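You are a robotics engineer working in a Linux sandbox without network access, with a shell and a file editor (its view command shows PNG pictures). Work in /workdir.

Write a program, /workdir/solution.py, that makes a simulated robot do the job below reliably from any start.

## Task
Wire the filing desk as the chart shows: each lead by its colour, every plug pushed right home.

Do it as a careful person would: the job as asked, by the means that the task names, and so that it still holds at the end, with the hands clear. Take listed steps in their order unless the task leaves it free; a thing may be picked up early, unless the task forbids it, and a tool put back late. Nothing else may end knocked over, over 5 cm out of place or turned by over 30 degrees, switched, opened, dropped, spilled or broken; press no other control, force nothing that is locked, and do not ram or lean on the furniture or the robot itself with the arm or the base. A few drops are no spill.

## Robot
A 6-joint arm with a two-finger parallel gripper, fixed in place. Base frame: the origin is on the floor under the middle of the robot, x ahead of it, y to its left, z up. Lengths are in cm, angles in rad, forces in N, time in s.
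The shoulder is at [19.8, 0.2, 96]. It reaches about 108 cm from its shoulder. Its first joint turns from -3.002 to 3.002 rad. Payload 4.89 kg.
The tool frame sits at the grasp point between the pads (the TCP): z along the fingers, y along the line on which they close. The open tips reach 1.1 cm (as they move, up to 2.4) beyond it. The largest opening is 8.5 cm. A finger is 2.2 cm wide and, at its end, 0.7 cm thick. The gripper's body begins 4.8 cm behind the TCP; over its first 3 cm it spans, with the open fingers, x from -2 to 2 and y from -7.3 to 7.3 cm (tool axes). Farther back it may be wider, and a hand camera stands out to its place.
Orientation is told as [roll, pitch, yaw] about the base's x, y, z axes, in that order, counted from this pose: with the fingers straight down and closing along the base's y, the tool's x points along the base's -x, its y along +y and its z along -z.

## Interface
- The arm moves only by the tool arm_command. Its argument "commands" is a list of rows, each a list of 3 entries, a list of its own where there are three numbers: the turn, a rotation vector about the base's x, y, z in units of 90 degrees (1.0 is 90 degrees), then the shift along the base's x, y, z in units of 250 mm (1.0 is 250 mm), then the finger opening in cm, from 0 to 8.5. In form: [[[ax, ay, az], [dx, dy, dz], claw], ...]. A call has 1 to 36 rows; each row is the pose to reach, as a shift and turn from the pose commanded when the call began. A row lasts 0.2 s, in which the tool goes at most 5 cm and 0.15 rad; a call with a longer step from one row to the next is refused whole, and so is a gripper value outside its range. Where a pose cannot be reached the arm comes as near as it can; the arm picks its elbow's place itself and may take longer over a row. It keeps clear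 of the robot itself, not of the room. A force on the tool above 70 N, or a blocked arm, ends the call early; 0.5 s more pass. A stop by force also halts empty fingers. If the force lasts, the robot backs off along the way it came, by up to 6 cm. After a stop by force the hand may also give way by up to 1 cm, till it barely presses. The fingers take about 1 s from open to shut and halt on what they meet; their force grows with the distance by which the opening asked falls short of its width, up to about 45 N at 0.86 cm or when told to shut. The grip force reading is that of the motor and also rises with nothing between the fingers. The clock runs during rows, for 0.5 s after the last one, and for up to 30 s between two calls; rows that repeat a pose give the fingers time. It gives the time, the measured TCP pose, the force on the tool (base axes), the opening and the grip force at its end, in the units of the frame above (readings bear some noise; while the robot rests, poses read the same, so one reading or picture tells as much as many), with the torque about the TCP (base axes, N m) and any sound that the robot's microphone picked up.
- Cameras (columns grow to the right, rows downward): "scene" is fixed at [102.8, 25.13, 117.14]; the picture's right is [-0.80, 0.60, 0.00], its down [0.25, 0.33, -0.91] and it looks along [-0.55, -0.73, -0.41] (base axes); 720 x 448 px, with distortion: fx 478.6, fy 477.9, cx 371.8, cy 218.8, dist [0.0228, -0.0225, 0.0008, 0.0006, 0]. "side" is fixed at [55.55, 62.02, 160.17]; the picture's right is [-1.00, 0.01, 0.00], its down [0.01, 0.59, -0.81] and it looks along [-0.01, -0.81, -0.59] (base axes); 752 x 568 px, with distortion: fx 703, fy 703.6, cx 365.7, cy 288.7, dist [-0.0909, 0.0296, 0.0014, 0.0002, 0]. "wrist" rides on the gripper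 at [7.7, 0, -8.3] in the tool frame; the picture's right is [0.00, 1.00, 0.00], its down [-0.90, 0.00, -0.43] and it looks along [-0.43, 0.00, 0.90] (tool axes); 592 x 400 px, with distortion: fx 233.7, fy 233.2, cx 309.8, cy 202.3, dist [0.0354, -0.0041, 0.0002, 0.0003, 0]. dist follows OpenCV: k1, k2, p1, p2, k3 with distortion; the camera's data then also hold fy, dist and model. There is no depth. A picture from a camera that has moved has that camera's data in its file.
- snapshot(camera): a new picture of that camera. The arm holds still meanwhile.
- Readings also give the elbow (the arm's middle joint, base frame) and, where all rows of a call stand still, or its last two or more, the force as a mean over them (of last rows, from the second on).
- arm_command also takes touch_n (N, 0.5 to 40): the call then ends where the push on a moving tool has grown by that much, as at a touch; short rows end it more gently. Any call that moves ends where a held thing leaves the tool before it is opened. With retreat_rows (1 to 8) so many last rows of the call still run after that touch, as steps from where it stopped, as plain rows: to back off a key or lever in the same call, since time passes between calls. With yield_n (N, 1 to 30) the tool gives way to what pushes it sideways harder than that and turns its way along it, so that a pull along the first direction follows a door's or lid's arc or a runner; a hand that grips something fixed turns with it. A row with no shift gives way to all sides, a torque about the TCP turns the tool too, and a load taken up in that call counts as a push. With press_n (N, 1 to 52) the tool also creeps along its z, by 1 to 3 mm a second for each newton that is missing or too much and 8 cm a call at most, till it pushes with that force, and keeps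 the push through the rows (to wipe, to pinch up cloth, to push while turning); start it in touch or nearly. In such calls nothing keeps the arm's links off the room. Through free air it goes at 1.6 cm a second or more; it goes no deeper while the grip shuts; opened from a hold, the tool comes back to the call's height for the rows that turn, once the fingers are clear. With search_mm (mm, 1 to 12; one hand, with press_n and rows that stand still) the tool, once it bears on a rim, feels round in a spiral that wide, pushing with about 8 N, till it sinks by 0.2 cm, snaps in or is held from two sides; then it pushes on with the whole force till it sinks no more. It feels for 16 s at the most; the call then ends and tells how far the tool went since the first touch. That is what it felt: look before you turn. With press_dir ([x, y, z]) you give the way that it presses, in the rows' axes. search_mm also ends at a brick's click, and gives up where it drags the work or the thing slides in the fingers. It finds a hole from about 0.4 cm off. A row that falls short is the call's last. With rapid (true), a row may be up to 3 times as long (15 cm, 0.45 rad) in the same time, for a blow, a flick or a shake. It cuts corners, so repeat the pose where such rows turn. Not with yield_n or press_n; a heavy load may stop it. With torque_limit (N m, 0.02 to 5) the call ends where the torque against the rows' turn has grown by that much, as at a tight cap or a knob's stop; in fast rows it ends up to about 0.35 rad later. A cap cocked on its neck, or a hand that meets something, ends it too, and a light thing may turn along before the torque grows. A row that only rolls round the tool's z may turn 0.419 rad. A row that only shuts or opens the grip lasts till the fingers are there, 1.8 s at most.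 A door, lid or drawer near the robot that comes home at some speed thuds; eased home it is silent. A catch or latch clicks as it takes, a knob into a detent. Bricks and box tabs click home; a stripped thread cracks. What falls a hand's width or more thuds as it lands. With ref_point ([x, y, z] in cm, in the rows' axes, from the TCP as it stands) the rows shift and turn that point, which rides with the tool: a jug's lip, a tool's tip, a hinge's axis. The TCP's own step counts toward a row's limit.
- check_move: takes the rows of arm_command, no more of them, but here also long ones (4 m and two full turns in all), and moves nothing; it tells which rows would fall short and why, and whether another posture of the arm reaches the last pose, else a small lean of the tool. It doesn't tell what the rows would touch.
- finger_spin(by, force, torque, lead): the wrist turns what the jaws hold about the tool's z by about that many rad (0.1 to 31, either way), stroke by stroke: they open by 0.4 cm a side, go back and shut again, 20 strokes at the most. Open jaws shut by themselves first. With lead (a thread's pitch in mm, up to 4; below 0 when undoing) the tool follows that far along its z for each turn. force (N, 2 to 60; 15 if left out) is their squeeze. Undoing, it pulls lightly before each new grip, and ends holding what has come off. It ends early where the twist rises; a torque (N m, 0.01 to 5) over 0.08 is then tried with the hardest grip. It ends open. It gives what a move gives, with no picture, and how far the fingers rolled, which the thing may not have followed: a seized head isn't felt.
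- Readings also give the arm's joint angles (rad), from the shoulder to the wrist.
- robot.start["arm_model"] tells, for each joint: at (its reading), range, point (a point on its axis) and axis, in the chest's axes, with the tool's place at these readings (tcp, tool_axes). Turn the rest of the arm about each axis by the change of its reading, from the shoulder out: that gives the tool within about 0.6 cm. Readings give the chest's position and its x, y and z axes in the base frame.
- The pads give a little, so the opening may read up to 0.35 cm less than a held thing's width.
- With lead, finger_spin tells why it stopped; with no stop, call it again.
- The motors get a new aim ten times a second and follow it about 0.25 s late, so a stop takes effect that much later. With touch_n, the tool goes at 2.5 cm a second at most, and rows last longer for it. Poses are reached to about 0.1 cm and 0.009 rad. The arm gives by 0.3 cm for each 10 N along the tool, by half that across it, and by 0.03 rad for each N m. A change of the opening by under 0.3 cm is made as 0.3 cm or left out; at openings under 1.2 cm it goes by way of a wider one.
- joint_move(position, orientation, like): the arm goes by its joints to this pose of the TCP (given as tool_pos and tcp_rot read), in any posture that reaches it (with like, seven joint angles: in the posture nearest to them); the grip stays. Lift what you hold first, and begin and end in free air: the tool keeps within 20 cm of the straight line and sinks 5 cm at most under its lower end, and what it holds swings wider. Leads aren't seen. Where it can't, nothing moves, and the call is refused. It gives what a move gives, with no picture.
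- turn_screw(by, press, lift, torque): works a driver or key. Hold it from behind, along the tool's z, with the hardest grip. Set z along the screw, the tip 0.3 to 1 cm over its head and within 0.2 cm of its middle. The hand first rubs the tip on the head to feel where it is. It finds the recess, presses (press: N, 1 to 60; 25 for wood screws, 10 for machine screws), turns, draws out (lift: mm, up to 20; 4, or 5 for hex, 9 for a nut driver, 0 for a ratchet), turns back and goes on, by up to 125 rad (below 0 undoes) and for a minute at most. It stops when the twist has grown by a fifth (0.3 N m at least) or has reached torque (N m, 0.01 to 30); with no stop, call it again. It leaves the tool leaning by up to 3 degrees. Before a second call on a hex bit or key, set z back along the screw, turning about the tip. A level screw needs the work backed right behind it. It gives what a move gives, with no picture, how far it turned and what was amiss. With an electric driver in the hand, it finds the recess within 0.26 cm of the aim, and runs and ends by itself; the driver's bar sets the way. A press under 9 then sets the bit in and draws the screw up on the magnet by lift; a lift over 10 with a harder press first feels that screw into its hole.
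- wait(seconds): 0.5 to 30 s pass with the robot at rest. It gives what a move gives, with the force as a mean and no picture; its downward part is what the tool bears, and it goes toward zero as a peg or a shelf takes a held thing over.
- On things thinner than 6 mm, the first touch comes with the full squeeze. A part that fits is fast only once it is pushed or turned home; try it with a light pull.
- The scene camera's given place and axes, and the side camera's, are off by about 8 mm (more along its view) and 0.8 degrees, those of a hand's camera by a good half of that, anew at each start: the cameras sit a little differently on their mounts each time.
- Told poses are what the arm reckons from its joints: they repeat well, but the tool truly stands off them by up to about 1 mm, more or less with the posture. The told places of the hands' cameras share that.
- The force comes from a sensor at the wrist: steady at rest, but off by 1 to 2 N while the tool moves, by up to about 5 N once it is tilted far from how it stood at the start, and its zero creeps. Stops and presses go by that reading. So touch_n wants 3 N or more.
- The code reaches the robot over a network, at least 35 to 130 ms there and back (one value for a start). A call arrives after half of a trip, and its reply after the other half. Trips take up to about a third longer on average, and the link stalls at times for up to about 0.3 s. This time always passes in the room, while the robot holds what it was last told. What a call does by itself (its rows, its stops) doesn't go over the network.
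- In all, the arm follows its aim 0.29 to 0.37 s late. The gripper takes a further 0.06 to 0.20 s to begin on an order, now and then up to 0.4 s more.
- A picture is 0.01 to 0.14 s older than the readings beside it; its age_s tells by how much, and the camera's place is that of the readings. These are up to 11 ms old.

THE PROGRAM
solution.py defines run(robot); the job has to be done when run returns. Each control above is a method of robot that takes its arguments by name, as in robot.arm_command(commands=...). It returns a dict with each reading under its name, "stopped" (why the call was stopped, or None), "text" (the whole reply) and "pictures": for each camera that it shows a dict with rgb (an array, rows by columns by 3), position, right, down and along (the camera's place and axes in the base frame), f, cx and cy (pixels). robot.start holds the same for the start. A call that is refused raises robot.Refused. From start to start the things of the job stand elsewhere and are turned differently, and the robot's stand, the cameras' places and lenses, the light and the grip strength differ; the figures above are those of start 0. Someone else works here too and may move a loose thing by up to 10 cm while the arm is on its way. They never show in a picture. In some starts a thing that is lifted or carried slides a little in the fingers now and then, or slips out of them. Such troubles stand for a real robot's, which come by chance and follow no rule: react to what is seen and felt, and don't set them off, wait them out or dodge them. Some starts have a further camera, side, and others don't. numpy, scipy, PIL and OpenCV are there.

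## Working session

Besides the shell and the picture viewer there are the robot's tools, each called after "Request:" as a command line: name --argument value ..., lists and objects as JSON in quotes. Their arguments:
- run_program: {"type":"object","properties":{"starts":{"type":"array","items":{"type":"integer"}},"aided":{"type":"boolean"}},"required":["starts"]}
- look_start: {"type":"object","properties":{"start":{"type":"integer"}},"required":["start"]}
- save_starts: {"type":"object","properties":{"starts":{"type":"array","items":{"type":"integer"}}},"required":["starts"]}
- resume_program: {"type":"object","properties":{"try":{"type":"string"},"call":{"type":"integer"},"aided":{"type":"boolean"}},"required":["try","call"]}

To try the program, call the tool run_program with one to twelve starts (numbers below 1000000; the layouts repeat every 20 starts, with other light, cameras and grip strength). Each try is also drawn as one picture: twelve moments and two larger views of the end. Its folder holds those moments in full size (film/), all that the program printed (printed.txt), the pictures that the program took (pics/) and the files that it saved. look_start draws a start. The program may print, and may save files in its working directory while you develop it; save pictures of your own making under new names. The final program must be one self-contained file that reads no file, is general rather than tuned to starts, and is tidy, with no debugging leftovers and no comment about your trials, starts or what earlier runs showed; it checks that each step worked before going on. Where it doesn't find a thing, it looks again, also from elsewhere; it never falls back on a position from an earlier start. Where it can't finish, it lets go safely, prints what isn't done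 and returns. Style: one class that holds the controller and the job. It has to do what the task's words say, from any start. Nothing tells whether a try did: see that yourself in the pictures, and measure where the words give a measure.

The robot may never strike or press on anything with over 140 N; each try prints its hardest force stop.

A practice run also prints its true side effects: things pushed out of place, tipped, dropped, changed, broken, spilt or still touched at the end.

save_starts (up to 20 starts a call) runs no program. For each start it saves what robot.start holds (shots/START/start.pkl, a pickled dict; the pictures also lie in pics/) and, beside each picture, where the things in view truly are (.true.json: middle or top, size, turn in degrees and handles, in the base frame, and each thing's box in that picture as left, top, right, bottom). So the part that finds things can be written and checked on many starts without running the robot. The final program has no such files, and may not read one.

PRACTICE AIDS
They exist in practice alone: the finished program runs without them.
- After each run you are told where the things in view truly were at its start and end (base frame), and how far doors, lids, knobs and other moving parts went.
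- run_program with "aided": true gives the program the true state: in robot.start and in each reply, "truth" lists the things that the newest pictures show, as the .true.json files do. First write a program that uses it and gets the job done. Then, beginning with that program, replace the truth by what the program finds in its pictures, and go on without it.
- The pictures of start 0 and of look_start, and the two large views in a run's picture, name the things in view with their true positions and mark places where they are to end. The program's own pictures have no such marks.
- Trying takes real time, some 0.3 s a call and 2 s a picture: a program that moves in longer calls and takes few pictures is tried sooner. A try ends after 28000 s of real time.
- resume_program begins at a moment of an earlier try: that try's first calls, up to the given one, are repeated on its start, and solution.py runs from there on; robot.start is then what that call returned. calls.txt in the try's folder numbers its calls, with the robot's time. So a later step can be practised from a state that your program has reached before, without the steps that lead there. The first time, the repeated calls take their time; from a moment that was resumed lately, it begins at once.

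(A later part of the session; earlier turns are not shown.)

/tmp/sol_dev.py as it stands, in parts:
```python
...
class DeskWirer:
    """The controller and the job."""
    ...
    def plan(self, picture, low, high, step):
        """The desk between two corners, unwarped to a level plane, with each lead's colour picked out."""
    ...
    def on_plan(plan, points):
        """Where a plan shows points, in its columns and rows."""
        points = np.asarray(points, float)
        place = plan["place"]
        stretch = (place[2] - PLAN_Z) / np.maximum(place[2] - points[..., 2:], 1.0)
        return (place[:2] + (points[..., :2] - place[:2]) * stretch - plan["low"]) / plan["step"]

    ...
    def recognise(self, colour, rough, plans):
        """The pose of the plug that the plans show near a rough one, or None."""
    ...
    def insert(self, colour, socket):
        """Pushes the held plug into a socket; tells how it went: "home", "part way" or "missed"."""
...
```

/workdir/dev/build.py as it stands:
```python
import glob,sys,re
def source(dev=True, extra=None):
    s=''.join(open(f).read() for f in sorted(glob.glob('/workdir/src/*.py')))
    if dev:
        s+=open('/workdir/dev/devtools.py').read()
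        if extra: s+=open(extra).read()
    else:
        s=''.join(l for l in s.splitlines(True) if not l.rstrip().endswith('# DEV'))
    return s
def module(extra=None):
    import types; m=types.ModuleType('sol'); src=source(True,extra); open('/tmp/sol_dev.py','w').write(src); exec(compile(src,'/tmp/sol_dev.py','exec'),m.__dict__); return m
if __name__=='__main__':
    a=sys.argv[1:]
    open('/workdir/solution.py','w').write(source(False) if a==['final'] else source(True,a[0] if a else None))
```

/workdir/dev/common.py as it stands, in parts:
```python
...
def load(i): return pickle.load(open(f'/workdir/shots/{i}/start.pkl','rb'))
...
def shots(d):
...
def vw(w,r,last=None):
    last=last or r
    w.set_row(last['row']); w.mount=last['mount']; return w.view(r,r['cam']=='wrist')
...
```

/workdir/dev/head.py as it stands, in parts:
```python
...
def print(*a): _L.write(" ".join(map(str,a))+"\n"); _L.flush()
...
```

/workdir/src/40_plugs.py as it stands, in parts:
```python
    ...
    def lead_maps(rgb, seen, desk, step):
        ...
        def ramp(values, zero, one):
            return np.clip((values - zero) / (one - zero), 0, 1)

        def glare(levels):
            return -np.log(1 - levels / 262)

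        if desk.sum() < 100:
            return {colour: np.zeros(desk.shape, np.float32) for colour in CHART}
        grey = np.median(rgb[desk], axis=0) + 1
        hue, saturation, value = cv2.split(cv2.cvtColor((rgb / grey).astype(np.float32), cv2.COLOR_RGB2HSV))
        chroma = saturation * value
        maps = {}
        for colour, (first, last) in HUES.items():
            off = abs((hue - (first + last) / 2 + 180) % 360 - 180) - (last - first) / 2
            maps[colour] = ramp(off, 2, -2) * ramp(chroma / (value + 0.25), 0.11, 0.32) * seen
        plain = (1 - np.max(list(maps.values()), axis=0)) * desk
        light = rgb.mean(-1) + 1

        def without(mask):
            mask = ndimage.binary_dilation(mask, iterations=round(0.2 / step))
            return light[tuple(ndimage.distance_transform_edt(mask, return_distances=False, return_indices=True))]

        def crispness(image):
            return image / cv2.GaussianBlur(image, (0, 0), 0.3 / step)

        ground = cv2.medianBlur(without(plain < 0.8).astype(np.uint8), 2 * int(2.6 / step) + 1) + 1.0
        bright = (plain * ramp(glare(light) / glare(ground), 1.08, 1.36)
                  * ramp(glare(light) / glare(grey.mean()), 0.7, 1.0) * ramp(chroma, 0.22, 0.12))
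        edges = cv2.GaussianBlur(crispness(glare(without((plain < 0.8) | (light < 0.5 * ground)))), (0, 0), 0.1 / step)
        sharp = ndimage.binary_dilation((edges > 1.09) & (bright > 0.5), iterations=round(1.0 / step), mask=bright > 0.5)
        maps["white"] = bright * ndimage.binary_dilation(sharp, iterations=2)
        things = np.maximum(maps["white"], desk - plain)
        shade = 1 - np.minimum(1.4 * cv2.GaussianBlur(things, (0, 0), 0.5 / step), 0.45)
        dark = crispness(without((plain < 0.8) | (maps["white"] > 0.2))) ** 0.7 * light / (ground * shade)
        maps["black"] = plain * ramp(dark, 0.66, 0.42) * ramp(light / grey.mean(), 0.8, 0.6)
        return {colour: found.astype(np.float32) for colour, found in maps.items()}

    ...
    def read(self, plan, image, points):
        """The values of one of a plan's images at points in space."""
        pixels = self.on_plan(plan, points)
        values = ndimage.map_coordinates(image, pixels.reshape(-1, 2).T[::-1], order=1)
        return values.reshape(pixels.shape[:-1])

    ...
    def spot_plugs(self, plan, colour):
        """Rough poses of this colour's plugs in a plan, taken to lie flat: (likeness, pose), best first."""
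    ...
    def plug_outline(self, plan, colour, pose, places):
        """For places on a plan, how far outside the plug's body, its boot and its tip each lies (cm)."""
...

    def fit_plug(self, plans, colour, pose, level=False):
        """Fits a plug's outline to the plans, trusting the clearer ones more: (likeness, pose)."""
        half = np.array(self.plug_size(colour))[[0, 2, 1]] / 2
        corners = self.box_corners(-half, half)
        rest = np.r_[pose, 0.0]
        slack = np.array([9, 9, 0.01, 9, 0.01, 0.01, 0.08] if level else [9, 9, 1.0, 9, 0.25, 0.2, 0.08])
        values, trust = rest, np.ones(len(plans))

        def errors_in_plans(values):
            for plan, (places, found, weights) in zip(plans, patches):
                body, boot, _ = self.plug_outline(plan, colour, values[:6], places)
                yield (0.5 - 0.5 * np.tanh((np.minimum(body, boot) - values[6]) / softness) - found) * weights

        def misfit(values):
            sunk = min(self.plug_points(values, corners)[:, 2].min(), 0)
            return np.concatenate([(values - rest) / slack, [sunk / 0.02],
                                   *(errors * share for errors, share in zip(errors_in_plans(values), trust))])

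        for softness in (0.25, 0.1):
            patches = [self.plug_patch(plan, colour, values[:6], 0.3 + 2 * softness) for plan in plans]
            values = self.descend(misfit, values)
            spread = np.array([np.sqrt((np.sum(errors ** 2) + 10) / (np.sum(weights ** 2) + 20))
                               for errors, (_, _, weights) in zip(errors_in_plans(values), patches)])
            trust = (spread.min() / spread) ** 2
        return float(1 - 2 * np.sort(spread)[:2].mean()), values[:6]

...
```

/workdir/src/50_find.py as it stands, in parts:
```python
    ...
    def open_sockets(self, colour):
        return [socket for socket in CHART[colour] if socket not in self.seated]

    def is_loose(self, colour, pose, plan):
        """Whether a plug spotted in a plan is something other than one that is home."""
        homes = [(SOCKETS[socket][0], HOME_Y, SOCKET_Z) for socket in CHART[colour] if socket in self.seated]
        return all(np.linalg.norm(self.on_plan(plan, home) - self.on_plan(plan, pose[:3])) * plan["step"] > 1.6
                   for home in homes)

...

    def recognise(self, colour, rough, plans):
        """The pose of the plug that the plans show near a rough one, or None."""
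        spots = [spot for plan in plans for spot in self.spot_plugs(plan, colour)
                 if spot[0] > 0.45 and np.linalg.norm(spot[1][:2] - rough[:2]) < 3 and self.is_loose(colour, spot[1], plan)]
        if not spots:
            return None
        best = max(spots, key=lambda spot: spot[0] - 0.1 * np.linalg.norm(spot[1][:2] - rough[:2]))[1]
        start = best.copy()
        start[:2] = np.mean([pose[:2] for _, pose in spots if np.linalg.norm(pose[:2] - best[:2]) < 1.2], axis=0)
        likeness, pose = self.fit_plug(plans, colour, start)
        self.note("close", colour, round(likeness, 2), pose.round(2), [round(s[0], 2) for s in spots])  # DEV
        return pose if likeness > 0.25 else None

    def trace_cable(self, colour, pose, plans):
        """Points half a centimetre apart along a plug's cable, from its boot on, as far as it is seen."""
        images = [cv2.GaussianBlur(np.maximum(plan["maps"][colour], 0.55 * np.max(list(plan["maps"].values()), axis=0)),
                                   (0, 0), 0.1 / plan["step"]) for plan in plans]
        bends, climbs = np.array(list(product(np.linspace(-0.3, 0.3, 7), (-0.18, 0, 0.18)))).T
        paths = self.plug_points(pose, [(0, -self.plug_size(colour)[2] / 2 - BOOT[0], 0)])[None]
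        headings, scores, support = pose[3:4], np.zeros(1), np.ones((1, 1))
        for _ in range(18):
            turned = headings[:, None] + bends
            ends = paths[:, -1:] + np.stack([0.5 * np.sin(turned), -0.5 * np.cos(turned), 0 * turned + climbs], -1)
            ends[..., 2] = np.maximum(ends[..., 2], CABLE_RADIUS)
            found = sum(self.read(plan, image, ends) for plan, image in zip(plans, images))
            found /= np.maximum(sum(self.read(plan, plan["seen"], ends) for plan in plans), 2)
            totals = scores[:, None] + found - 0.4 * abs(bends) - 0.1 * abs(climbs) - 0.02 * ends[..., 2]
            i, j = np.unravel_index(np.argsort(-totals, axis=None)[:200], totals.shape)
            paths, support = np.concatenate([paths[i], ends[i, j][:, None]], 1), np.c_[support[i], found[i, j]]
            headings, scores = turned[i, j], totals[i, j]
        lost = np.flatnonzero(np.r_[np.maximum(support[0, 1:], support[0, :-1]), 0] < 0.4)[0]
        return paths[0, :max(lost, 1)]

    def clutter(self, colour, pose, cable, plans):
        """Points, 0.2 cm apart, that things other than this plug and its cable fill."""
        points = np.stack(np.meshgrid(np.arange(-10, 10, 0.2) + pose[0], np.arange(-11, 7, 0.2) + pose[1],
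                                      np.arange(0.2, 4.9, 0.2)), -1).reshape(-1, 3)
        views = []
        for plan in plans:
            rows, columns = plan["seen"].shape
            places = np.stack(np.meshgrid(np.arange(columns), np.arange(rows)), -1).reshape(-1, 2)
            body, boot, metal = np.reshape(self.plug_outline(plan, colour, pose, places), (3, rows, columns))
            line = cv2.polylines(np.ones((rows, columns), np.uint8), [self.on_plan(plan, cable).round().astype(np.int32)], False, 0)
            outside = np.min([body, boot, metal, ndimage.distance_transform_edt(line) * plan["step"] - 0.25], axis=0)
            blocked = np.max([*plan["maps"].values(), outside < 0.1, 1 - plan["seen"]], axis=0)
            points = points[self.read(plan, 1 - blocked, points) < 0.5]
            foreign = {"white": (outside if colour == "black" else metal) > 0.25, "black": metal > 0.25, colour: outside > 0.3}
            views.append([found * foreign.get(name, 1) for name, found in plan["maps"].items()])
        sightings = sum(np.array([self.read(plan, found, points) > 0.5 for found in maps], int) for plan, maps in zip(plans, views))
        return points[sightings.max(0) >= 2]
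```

```bash
cd /workdir && cat dev/cl.py; python3 dev/cl.py 017_start110 394 843
```

```text
# show the close looks of given calls: cl.py run call call ...
import sys,time; sys.path.insert(0,'dev')
import build; from common import *
M=build.module(); w=M.DeskWirer(); w.seated=set(); w.misses=M.defaultdict(list)
ims=[]
S=None
for a in sys.argv[1:]:
    if not a.isdigit(): S=shots('/workdir/runs/'+a); continue
    rs=[r for r in S if r['call']<=int(a) and r['tag'][:1]==('close',)][-3:]
    _,colour,rough=rs[0]['tag'][:3]; vw(w,rs[0]); w.seated=rs[0]['tag'][3] if len(rs[0]['tag'])>3 else set()
    t=time.time()
    plans=[w.plan(r,rough[:2]-(12,12),rough[:2]+(12,9),0.08) for r in rs]
    pose=w.recognise(colour,rough,plans); g=None
    if pose is not None:
        cable=w.trace_cable(colour,pose,plans); cl=w.clutter(colour,pose,cable,plans); g=w.choose_grip(colour,pose,cable,cl)
        print(a,g and (g.purpose,g.tips.round(1)),w.is_propped(colour,pose,cl),round(time.time()-t,1))
    for k,pl in enumerate(plans):
        im=np.clip(pl['rgb'],0,255).astype(np.uint8)
        if pose is not None:
            W,H,L,_=w.plug_size(colour)
            c=w.on_plan(pl,w.plug_points(pose,w.box_corners((-W/2,-L/2,-H/2),(W/2,L/2,H/2))))
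            cv2.polylines(im,[cv2.convexHull((c*8).astype(np.int32))],True,(255,0,255),1,cv2.LINE_AA,3)
            for q in w.on_plan(pl,cable): cv2.circle(im,tuple(q.round().astype(int)),1,(0,255,255),-1)
        ims+=[im[::-1]]
    ims.append(paint(plans[0])[::-1])
    top=np.zeros_like(im)
    if pose is not None:
        P=lambda p:((np.asarray(p)[...,:2]-pl['low'])/0.08).round().astype(np.int32)
        lut=cv2.applyColorMap(np.arange(256,dtype=np.uint8)[None],cv2.COLORMAP_JET)[0,:,::-1]
        for p in cl[np.argsort(cl[:,2])]: cv2.circle(top,tuple(P(p)),1,lut[int(30+p[2]*45)].tolist(),-1)
        cv2.polylines(top,[cv2.convexHull(P(w.plug_points(pose,w.box_corners((-W/2,-L/2,0),(W/2,L/2,0))))),P(cable)],False,(255,0,255),1)
        if g:
            r,f=w.facing(g.heading)
            for s in (-1,1): cv2.polylines(top,[P([g.tips+s*r*(g.opening/2+u)+f*v for u,v in ((0,-1.1),(.7,-1.1),(.7,1.1),(0,1.1))])],True,(255,255,255),1)
    ims.append(top[::-1])
mont(ims,5)
close white 0.07 [43.57 -5.94  0.42 -0.76 -0.   -0.04] [np.float64(0.54)]
close white 0.31 [43.77 -5.69  0.4  -0.84 -0.    0.01] [np.float64(0.51)]
grips {'plug in': np.float64(0.12), 'move': np.float64(0.4), 'pull': 9} 1
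843 ('plug in', array([43.1, -6.3,  0.4])) False 0.6
```

View /workdir/view/a.jpg

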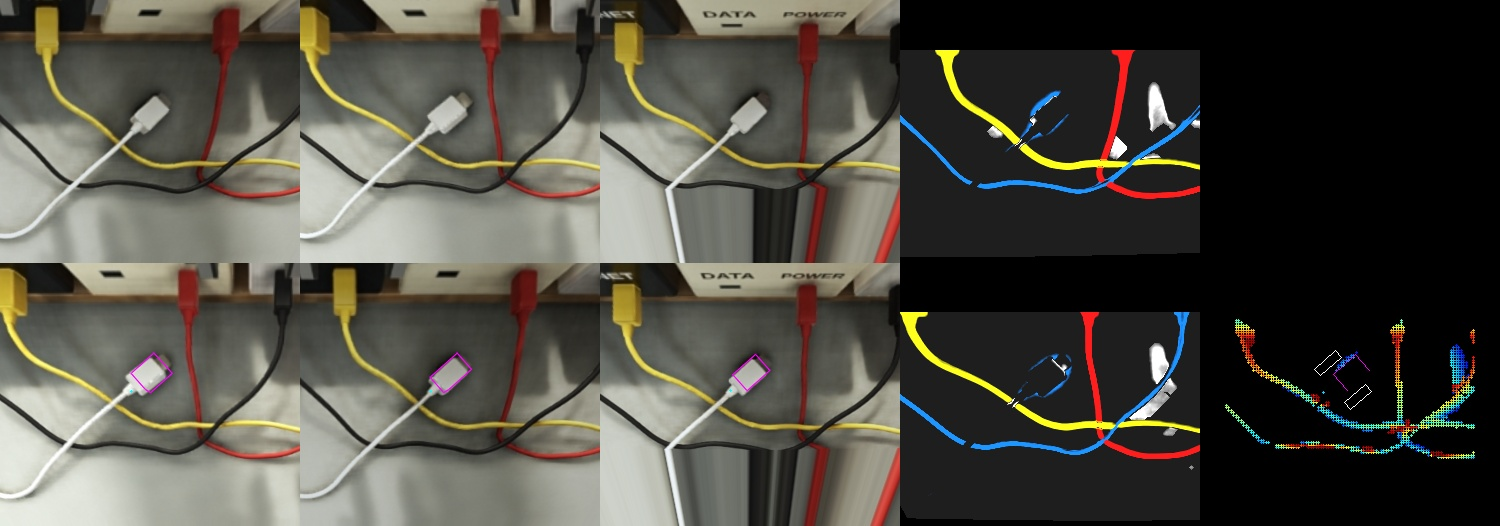

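View /workdir/runs/017_start110/film.png

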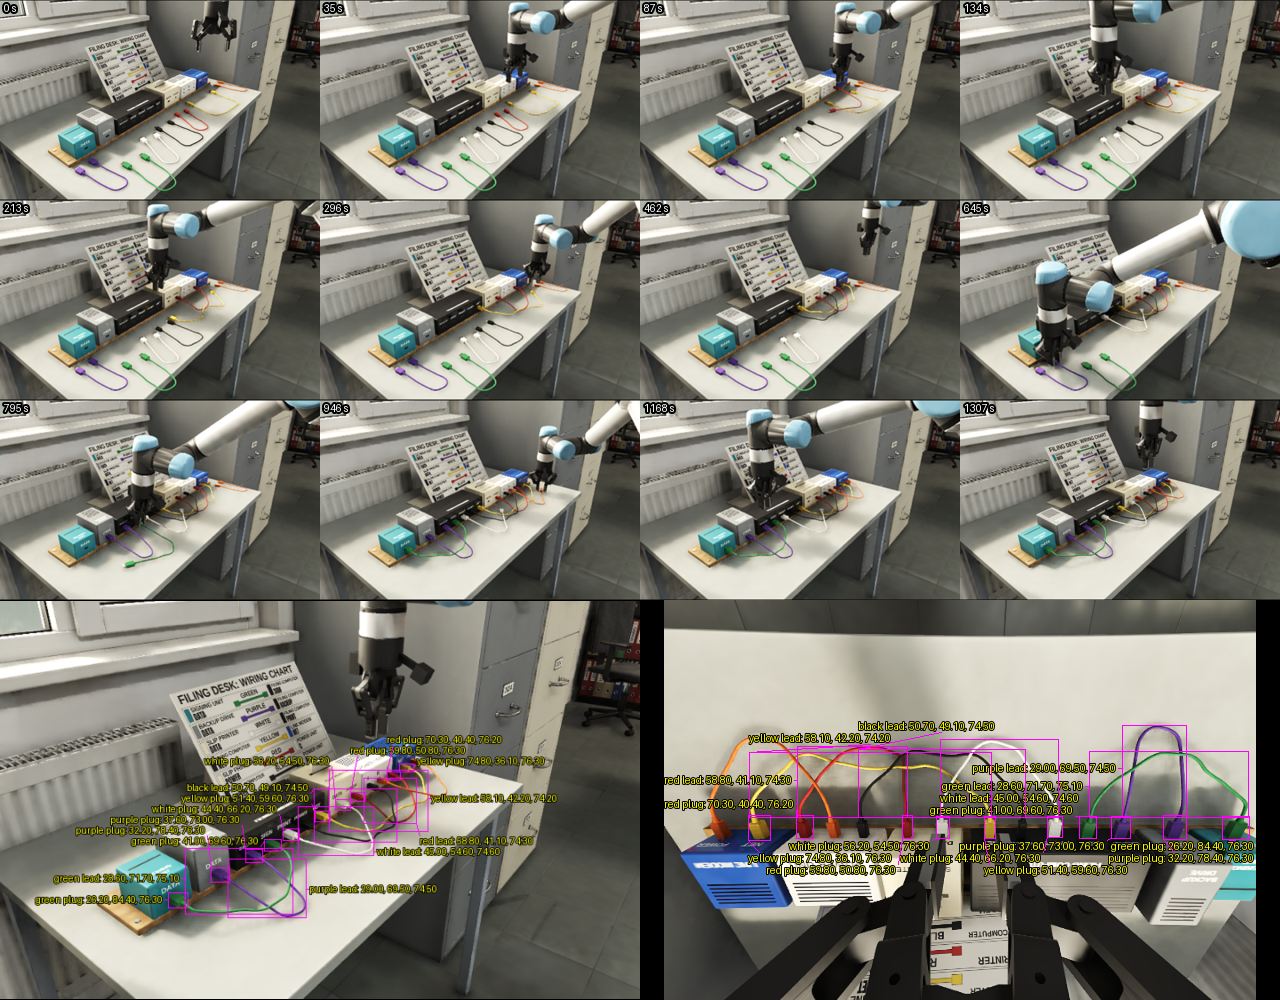

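```bash
cd /workdir && cat dev/common.py; cat > dev/w1.py <<'EOF'
import sys; sys.path.insert(0,'dev')
import build; from common import *
from scipy import ndimage
M=build.module(); w=M.DeskWirer(); w.seated=set(); w.misses=M.defaultdict(list)
S=shots('/workdir/runs/017_start110')
rs=[r for r in S if r['call']<=394 and r['tag'][:1]==('close',)][-3:]
_,colour,rough=rs[0]['tag'][:3]; vw(w,rs[0])
for r in rs:
    pl=w.plan(r,rough[:2]-(12,12),rough[:2]+(12,9),0.08)
    rgb=pl['rgb']; seen=pl['seen']>0
    grey=np.median(rgb[seen],axis=0)+1
    p=w.on_plan(pl,np.array([43.3,-6.2,1.1])).round().astype(int)
    c=rgb[p[1]-3:p[1]+4,p[0]-3:p[0]+4].mean((0,1))
    n=c/grey
    print(grey,c,n,n.max()-n.min(), rgb[p[1],p[0]+25], np.percentile(rgb[seen],90,axis=0))
EOF
python3 dev/w1.py
```

```text
import pickle, cv2, numpy as np, json, glob
def load(i): return pickle.load(open(f'/workdir/shots/{i}/start.pkl','rb'))
def truth(i):
    T={}
    for f in glob.glob(f'/workdir/shots/{i}/pics/*.true.json'):
        for t in json.load(open(f))['things']:
            T[(t['name'],tuple(t['centre']))]=t
    return list(T.values())
def proj(p,X):
    X=np.asarray(X,float); d=X-np.asarray(p['position'])
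    x=d@np.asarray(p['right']); y=d@np.asarray(p['down']); z=d@np.asarray(p['along'])
    z=np.where(z>1e-3,z,np.nan)
    x=x/z;y=y/z; k1,k2,p1,p2,k3=p.get('dist',[0]*5)
    r2=x*x+y*y; r2=np.where(r2<4,r2,np.nan); g=1+r2*(k1+r2*(k2+r2*k3))
    xd=x*g+2*p1*x*y+p2*(r2+2*x*x); yd=y*g+p1*(r2+2*y*y)+2*p2*x*y
    return np.stack([p['f']*xd+p['cx'],p.get('fy',p['f'])*yd+p['cy']],-1)
def warp(p,X,interp=cv2.INTER_CUBIC):
    uv=np.nan_to_num(proj(p,X),nan=-100).astype(np.float32)
    return cv2.remap(p['rgb'],uv[...,0],uv[...,1],interp)
def shots(d):
    out=[]
    with open(f'{d}/shots.pkl','rb') as f:
        while True:
            try: r=pickle.load(f)
            except EOFError: break
            out.append(r)
    files=[x for x in sorted(glob.glob(f'{d}/pics/*.png'),key=lambda s:int(s.split('/')[-1].split('_')[0])) if not x.split('/')[-1].startswith('000_')]
    files=files[len(files)-len(out):] if len(files)>=len(out) else files
    for r,f in zip(out,files): r['file']=f; r['rgb']=cv2.imread(f)[...,::-1].copy()
    return out
def mont(ims,n,name='/workdir/view/a.jpg'):
    h=max(i.shape[0] for i in ims); w=max(i.shape[1] for i in ims)
    ims=[np.pad(i,((0,h-i.shape[0]),(0,w-i.shape[1]),(0,0))) for i in ims]
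    while len(ims)%n: ims.append(np.zeros_like(ims[0]))
    cv2.imwrite(name,np.vstack([np.hstack(ims[j:j+n]) for j in range(0,len(ims),n)])[...,::-1])
def vw(w,r,last=None):
    last=last or r
    w.set_row(last['row']); w.mount=last['mount']; return w.view(r,r['cam']=='wrist')
SURVEY={i:f'/workdir/runs/{"008" if i<3 else "010" if i<15 else "011"}_start{i}' for i in range(20)}
def true_plugs(w,things):
    out=[]
    for t in things:
        if t['name'].endswith('plug'):
            p=w.row_axes.T@(np.array(t['centre'])-w.row_origin)
            h=np.radians(t['yaw']+90)-w.row_pose[3]-np.pi/2
            out.append((t['name'].split()[0],p,(h+np.pi)%(2*np.pi)-np.pi,t['tilt']))
    return out
PAL={'red':(255,0,0),'orange':(255,140,0),'yellow':(255,255,0),'green':(0,220,0),'purple':(170,60,255),'black':(0,120,255),'white':(255,255,255)}
def paint(plan):
    im=np.zeros(plan['seen'].shape+(3,),np.float32)+30*plan['seen'][...,None]
    for c,m in plan['maps'].items(): im+=m[...,None]*PAL[c]
    return np.clip(im,0,255).astype(np.uint8)
[117.515 113.253  94.239] [177.243 178.219 169.687] [1.508 1.574 1.801] 0.292356 [79.072 81.07  73.405] [180.952 182.379 171.398]
[134.051 131.088 110.751] [196.734 198.991 191.826] [1.468 1.518 1.732] 0.26444197 [55.929 56.961 52.007] [198.262 199.963 188.15 ]
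[88.546 88.397 77.802] [177.635 179.329 171.399] [2.006 2.029 2.203] 0.19687891 [71.655 73.903 68.319] [179.57  177.64  160.862]
```

```bash
cd /workdir && python3 dev/cl.py 017_start108 353 367 389 017_start111 316 338; awk '$1>544 && $1<596' runs/017_start108/log.txt | grep -v survey | cut -c1-190
```

```text
close black 0.5 [47.9  -2.06  0.57  0.4  -0.   -0.01] [np.float64(0.97), np.float64(0.71), np.float64(0.6)]
grips {'plug in': 9, 'move': 9, 'pull': np.float64(0.79)} 18
353 ('pull', array([49.2, -5. ,  0.2])) False 0.6
close black 0.45 [47.8  -1.83  0.51  0.34 -0.   -0.03] [np.float64(0.93), np.float64(0.63), np.float64(0.58)]
grips {'plug in': 9, 'move': 9, 'pull': np.float64(1.18)} 18
367 ('pull', array([49.2, -5.2,  0.2])) False 0.5
close black 0.61 [ 35.05 -11.06   0.6    0.55   0.     0.01] [np.float64(0.99), np.float64(1.0), np.float64(1.0)]
grips {'plug in': np.float64(0.77), 'move': np.float64(0.27), 'pull': np.float64(0.42)} 18
389 ('move', array([ 34.8, -10.6,   0.4])) False 0.4
close purple 0.23 [  8.92 -12.67   0.78  -0.44   0.09   0.16] [np.float64(0.82), np.float64(0.8), np.float64(0.82), np.float64(0.81), np.float64(0.82), np.float64(0.75)]
close purple 0.26 [  9.76 -12.76   0.7    0.24   0.07  -0.12] [np.float64(0.81), np.float64(0.78), np.float64(0.82), np.float64(0.8), np.float64(0.85), np.float64(0.81)]
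grips {'plug in': np.float64(1.35), 'move': np.float64(5.81), 'pull': np.float64(0.41)} 18
338 ('pull', array([ 10.3, -15.9,   0.2])) False 0.5
 545.1 c352    mv 3 [48.1  1.5 13.5] err [ 0.02 -0.01 -0.01] [-0.002 -0.002 -0.001] F [-0.8 -0.2 -0.4] w 2.69 0.1   
 545.1 c353 close black 0.5 [47.9  -2.06  0.57  0.4  -0.   -0.01] [np.float64(0.97), np.float64(0.71), np.float64(0.6)]
 545.1 c353 grips {'plug in': 9, 'move': 9, 'pull': np.float64(0.79)} 18
 547.8 c354    mv 6 [49.37 -5.22  8.  ] err [-0.04 -0.02  0.01] [-0.002 -0.003 -0.003] F [-0.2  0.4 -0.6] w 1.6 0.0   
 550.2 c355    mv 11 [49.37 -5.22  2.55] err [0.03 0.01 2.45] [-0.003 -0.001 -0.002] F [-0.1 -3.  -1.2] w 1.6 0.5  stopped in row 9: the force on the tool changed by as much as was asked; th
 551.2 c356    mv 1 [49.4  -5.21  5.  ] err [ 0.   -0.03  0.05] [0.004 0.002 0.002] F [-0.3 -2.4 -1.2] w 1.6 0.2   
 555.4 c357    mv 2 [49.4  -5.22 13.5 ] err [-0.05 -0.01  0.05] [0.004 0.002 0.001] F [-0.7 -0.6 -1.1] w 1.6 0.0   {'touch_n': 7.0}
 555.4 c357 PLUG black power unit A False
 557.2 c358    mv 5 [48.1 -9.3 21. ] err [ 0.03 -0.01  0.02] [0.003 0.005 0.001] F [-0.1  0.2 -1.2] w 1.6 0.1   
 558.8 c360    mv 3 [56.  -9.3 21. ] err [ 0.01  0.03 -0.01] [-0.005 -0.     0.002] F [-0.9  0.2 -0.7] w 1.6 0.0   
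 560.5 c362    mv 4 [56.   -0.58 13.5 ] err [0.   0.03 0.04] [ 0.002 -0.002  0.002] F [ 0.1 -0.5 -0.4] w 1.6 0.0   
 562.5 c364    mv 5 [40.   -0.58 13.5 ] err [-0.02  0.03  0.02] [ 0.002 -0.004  0.002] F [ 0.4  0.1 -0.7] w 1.6 0.1   
 564.0 c366    mv 3 [48.   1.5 13.5] err [ 0.03  0.02 -0.03] [-0.002  0.006  0.002] F [-1.1  0.1 -0.5] w 1.6 0.1   
 564.0 c367 close black 0.45 [47.8  -1.83  0.51  0.34 -0.   -0.03] [np.float64(0.93), np.float64(0.63), np.float64(0.58)]
 564.0 c367 grips {'plug in': 9, 'move': 9, 'pull': np.float64(1.21)} 18
 566.7 c368    mv 6 [49.78 -6.4   8.  ] err [-0.04 -0.04  0.02] [-0.002  0.001 -0.001] F [-0.6  0.2 -0.6] w 1.6 0.1   
 569.7 c369    mv 11 [49.78 -6.4   2.55] err [0.02 0.04 0.05] [-0.001  0.002 -0.001] F [-0.1  0.7  0.7] w 1.6 0.0   {'touch_n': 5}
 571.1 c370    mv 1 [49.79 -6.38  2.58] err [0.01 0.   0.03] [-0.     0.001 -0.   ] F [-0.5  0.2  0.1] w 0.27 33.8   
 571.1 c370 pinched 0.27 1.21 [49.65 -6.14  0.16] 0.44
 575.4 c371    mv 24 [ 52.19 -16.02   2.81] err [-0.58  3.32  0.56] [0.009 0.001 0.111] F [-1.1  3.2  0.3] w 0.27 33.5  stopped in row 19: the force on the tool changed by as much as was ask
 576.8 c372    mv 1 [ 51.61 -12.69   3.37] err [0.01 0.05 0.01] [ 0.005 -0.002 -0.001] F [-0.6  3.4  0.1] w 1.56 0.0   
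 580.2 c373    mv 3 [ 51.61 -12.69  13.5 ] err [ 0.03  0.13 -4.29] [ 0.006 -0.     0.001] F [-0.8  4.5 -2.6] w 1.56 0.0  stopped in row 3: the force on the tool changed by as much as was ask
 580.2 c373 WARN rise stopped [-0.8  4.5 -2.6]
 581.5 c374    mv 1 [ 51.64 -14.07   8.21] err [-0.04  1.3   0.72] [ 0.001 -0.006 -0.003] F [-1.1  7.1 -3.4] w 2.57 0.1  stopped in row 1: the force on the tool changed by as much as was ask
 583.0 c375    mv 2 [ 51.6  -12.77  13.5 ] err [-0.    0.31 -3.65] [ 0.011  0.    -0.002] F [-0.8  6.2 -3.7] w 2.57 0.0  stopped in row 1: the force on the tool changed by as much as was ask
 583.0 c375 WARN rise stopped [-0.8  6.2 -3.7]
 584.3 c376    mv 1 [ 53.1  -13.45   8.85] err [-1.09  0.9   0.68] [ 0.004 -0.006 -0.004] F [-0.2  9.1 -4.7] w 3.64 0.0  stopped in row 1: the force on the tool changed by as much as was ask
 585.8 c377    mv 1 [ 52.01 -12.55  13.5 ] err [-0.01  0.28 -3.09] [ 0.017 -0.004 -0.005] F [ 0.4  7.5 -4.2] w 3.64 0.1  stopped in row 1: the force on the tool changed by as much as was ask
 585.8 c377 WARN rise stopped [ 0.4  7.5 -4.2]
 587.4 c378    mv 1 [ 48.99 -12.27   9.41] err [1.97 0.05 0.54] [-0.001 -0.003 -0.002] F [ 3.5  8.4 -4.5] w 4.67 0.0  stopped in row 1: the force on the tool changed by as much as was asked;
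 589.0 c379    mv 1 [ 50.97 -12.22  13.5 ] err [ 0.24  0.31 -2.46] [ 0.022 -0.01  -0.003] F [ 3.7 10.3 -5.8] w 4.61 0.1  stopped in row 1: the force on the tool changed by as much as was ask
 589.0 c379 WARN rise stopped [ 3.7 10.3 -5.8]
 590.9 c380    mv 1 [52.71 -9.91 10.04] err [-0.16 -0.27  0.07] [-0.009  0.005  0.006] F [-1.2 -0.2 -0.6] w 5.0 0.1   {'touch_n': 7.0}
 593.1 c381    mv 1 [ 52.54 -10.18  13.5 ] err [-0.03 -0.01  0.04] [ 0. -0. -0.] F [-0.9  0.5 -1. ] w 5.0 0.0   {'touch_n': 16.0}
 593.1 c381 PLUG black power unit A False
 594.7 c382    mv 4 [48.  -9.3 21. ] err [-0.   -0.01  0.06] [ 0.    -0.     0.002] F [ 0.6 -0.1 -0.3] w 5.0 0.1   
```

View /workdir/view/a.jpg

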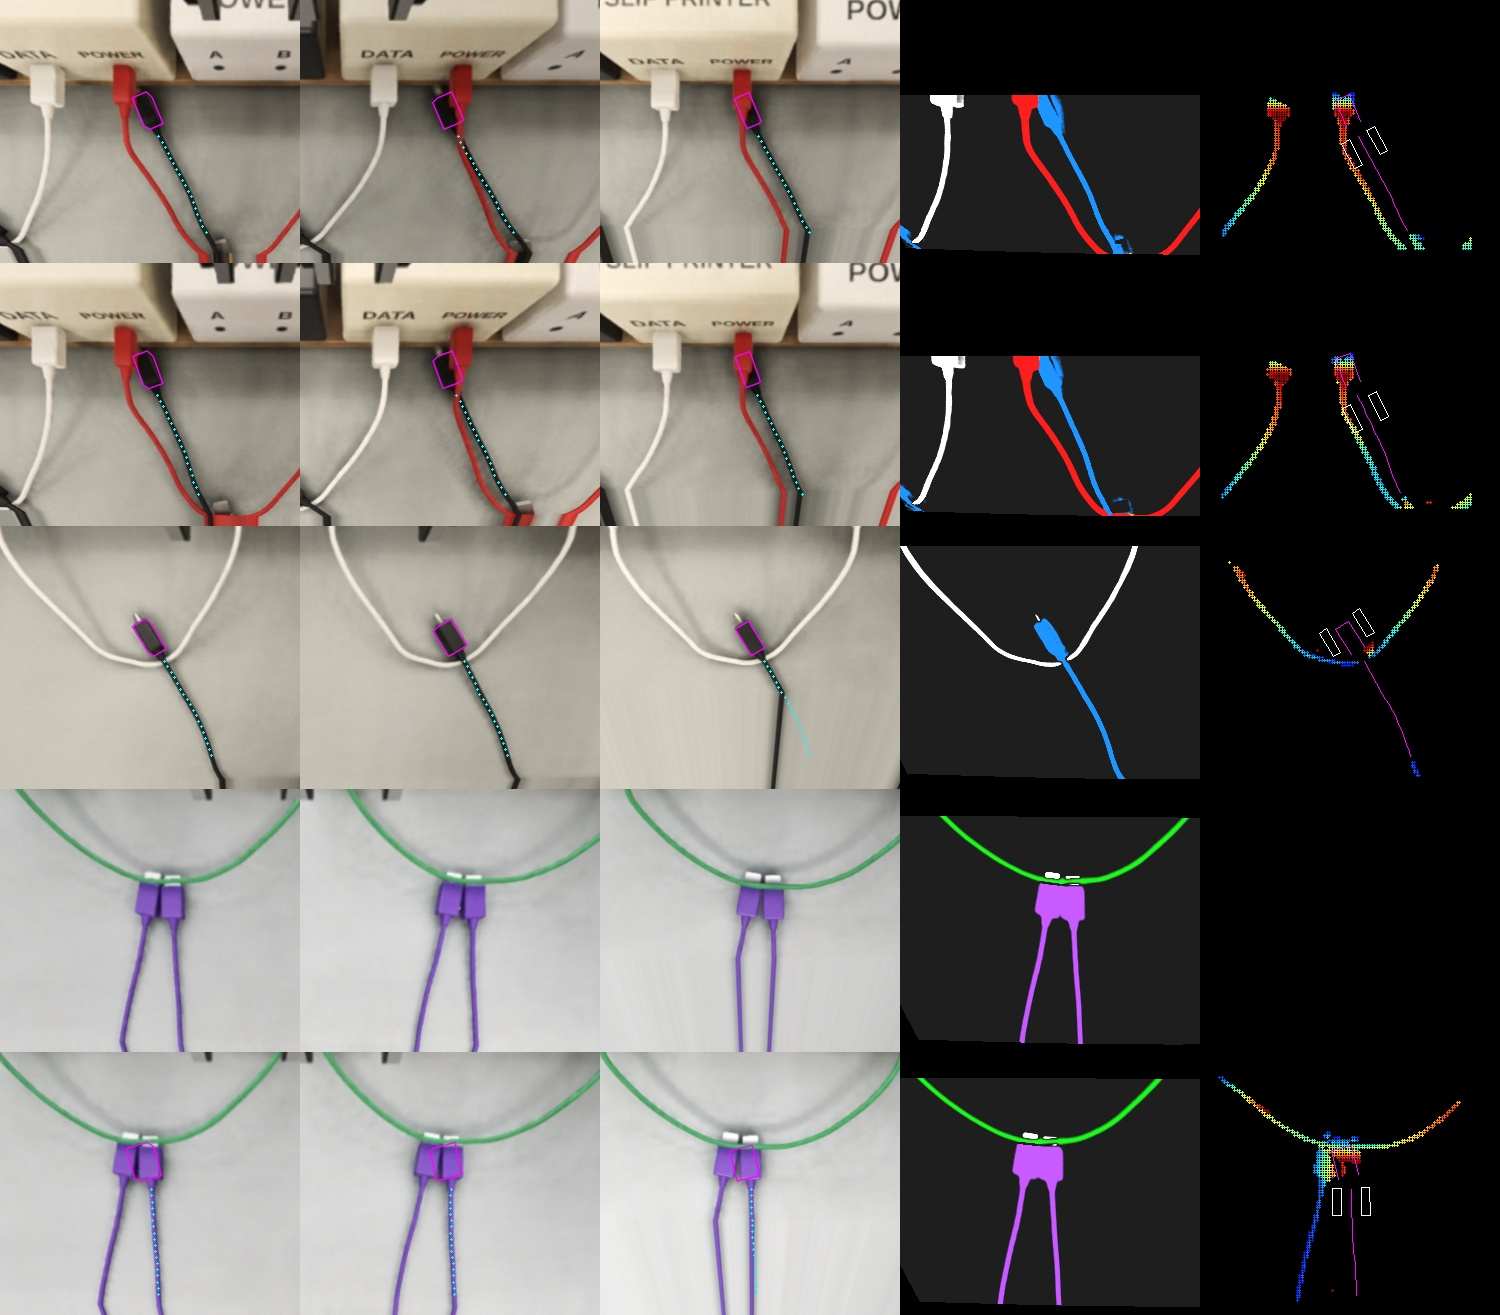

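```bash
cd /workdir && cat > dev/reg.py <<'EOF'
# regression on stored close looks: reg.py out.pkl [colours] ; compare: reg.py a.pkl b.pkl
import sys,pickle,glob; sys.path.insert(0,'dev')
import build; from common import *
from multiprocessing import Pool
def one(d):
    M=build.module(); w=M.DeskWirer(); w.seated=set(); w.misses=M.defaultdict(list)
    log=[]; w.note=lambda *a:log.append(a)
    S=[r for r in shots(d) if r['tag'][:1]==('close',) and len(r['tag'])>3]; out={}
    for i in range(0,len(S)-2,3):
        rs=S[i:i+3]; _,colour,rough,w.seated=rs[0]['tag']
        if COL and colour not in COL: continue
        vw(w,rs[0]); log.clear()
        plans=[w.plan(r,rough[:2]-(12,12),rough[:2]+(12,9),0.08) for r in rs]
        pose=w.recognise(colour,rough,plans)
        c=[a for a in log if a[0]=='close']
        out[d.split('/')[-1],rs[-1]['call'],colour]=(c[-1][2],c[-1][3]) if c else (-1,np.zeros(6))
    return out
if len(sys.argv)>2 and sys.argv[2].endswith('.pkl'):
    a,b=(pickle.load(open(f,'rb')) for f in sys.argv[1:3]); n=0
    for k in b:
        if k not in a: continue
        n+=1
        if abs(a[k][0]-b[k][0])>0.06 or np.abs(a[k][1]-b[k][1])[:4].max()>0.12 or b[k][0]<0.35: print(k,a[k][0],'->',b[k][0],(b[k][1]-a[k][1]).round(2)[:4])
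    print(n,'compared')
else:
    COL=sys.argv[2:]
    D=sorted(d for d in glob.glob('/workdir/runs/0*') if d.split('/')[-1][:3]>='016')
    with Pool(2) as p: R=p.map(one,D)
    pickle.dump({k:v for r in R for k,v in r.items()},open(sys.argv[1],'wb'))
EOF
time python3 dev/reg.py /tmp/r0.pkl
```

```text
real	0m41.652s
user	1m10.727s
sys	0m4.577s
```

```bash
cd /workdir && python3 - <<'EOF'
import re
def sub(f,a,b):
    s=open(f).read(); assert s.count(a)==1,(f,a,s.count(a)); open(f,'w').write(s.replace(a,b))
sub('src/40_plugs.py','''        grey = np.median(rgb[desk], axis=0) + 1
''','''        grey, lit = np.percentile(rgb[desk], (50, 90), axis=0) + 1
''')
sub('src/40_plugs.py','''        bright = (plain * ramp(glare(light) / glare(ground), 1.08, 1.36)
                  * ramp(glare(light) / glare(grey.mean()), 0.7, 1.0) * ramp(chroma, 0.22, 0.12))
''','''        tint = np.minimum(chroma, np.ptp(rgb / lit, axis=-1))
        bright = (plain * ramp(glare(light) / glare(ground), 1.08, 1.36)
                  * ramp(glare(light) / glare(grey.mean()), 0.7, 1.0) * ramp(tint, 0.22, 0.12))
''')
sub('src/40_plugs.py','''    def fit_plug(self, plans, colour, pose, level=False):''','''    def outline_images(self, plan, colour, pose):
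        """A plug's outline, worked out for every place on a plan."""
        rows, columns = plan["seen"].shape
        places = np.stack(np.meshgrid(np.arange(columns), np.arange(rows)), -1).reshape(-1, 2)
        return np.reshape(self.plug_outline(plan, colour, pose, places), (3, rows, columns))

    def fit_plug(self, plans, colour, pose, level=False):''')
sub('src/50_find.py','''            rows, columns = plan["seen"].shape
            places = np.stack(np.meshgrid(np.arange(columns), np.arange(rows)), -1).reshape(-1, 2)
            body, boot, metal = np.reshape(self.plug_outline(plan, colour, pose, places), (3, rows, columns))
            line = cv2.polylines(np.ones((rows, columns), np.uint8), [self.on_plan(plan, cable).round().astype(np.int32)], False, 0)
''','''            body, boot, metal = self.outline_images(plan, colour, pose)
            line = cv2.polylines(np.ones(body.shape, np.uint8), [self.on_plan(plan, cable).round().astype(np.int32)], False, 0)
''')
s=open('src/50_find.py').read()
a=s.index('    def recognise'); b=s.index('    def trace_cable')
s=s[:a]+'''    def recognise(self, colour, rough, plans):
        """The plug that the plans show near a rough pose: (likeness, pose), the pose None if there is none."""
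        def apart(spot, pose):
            return np.linalg.norm(spot[1][:2] - pose[:2])

        seen = [[spot for spot in self.spot_plugs(plan, colour)
                 if spot[0] > 0.45 and apart(spot, rough) < 3.5 and self.is_loose(colour, spot[1], plan)] for plan in plans]
        if not any(seen):
            return 0.0, None
        best = max(sum(seen, []), key=lambda spot: spot[0] - 0.1 * apart(spot, rough))[1]
        start, own, masked = best.copy(), [], []
        for plan, spots in zip(plans, seen):
            spots.sort(key=lambda spot: apart(spot, best))
            own += [spot[1][:2] for spot in spots[:1] if apart(spot, best) < 1.2]
            twins = [pose for score, pose in spots[1:len(self.open_sockets(colour))] if score > 0.65]
            beside = [self.outline_images(plan, colour, twin)[:2].min(0) < 0.15 for twin in twins]
            masked.append({**plan, "seen": plan["seen"] * ~np.any(beside, axis=0)})
        start[:2] = np.mean(own, axis=0)
        likeness, pose = self.fit_plug(masked, colour, start)
        self.note("close", colour, round(likeness, 2), pose.round(2), [[round(s[0], 2) for s in spots] for spots in seen])  # DEV
        return likeness, pose if likeness > 0.25 else start

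'''+s[b:]
open('src/50_find.py','w').write(s)
EOF
sed -i 's/pose=w.recognise(colour,rough,plans); g=None/lk,pose=w.recognise(colour,rough,plans); g=None/' dev/cl.py
python3 dev/reg.py /tmp/r1.pkl && python3 dev/reg.py /tmp/r0.pkl /tmp/r1.pkl
```

```text
('017_start110', 394, 'white') 0.07 -> 0.68 [-0.15 -0.15  0.34 -0.04]
('017_start110', 402, 'white') 0.1 -> 0.69 [-0.34 -0.29  0.38 -0.03]
('017_start110', 410, 'white') 0.05 -> 0.69 [-0.2  -0.07  0.41 -0.01]
('017_start110', 676, 'white') 0.1 -> 0.68 [-0.22 -0.13  0.45 -0.04]
('017_start110', 694, 'white') 0.01 -> 0.69 [-0.14 -0.11  0.42 -0.03]
('017_start110', 712, 'white') 0.05 -> 0.69 [-0.21 -0.19  0.38 -0.02]
('017_start110', 733, 'white') -1 -> 0.27 [ 5.24e+01 -4.99e+00  4.40e-01  1.00e-02]
('017_start110', 751, 'white') 0.43 -> 0.29 [-0.2  -0.15 -0.3  -0.02]
('017_start110', 816, 'white') 0.34 -> 0.25 [ 0.11  0.19  0.44 -0.01]
('017_start110', 843, 'white') 0.31 -> 0.68 [-0.34 -0.4   0.39  0.01]
('017_start111', 316, 'purple') 0.23 -> 0.67 [-0.55 -0.01 -0.24  0.24]
('017_start111', 338, 'purple') 0.26 -> 0.69 [ 0.41 -0.11 -0.13 -0.2 ]
204 compared
```

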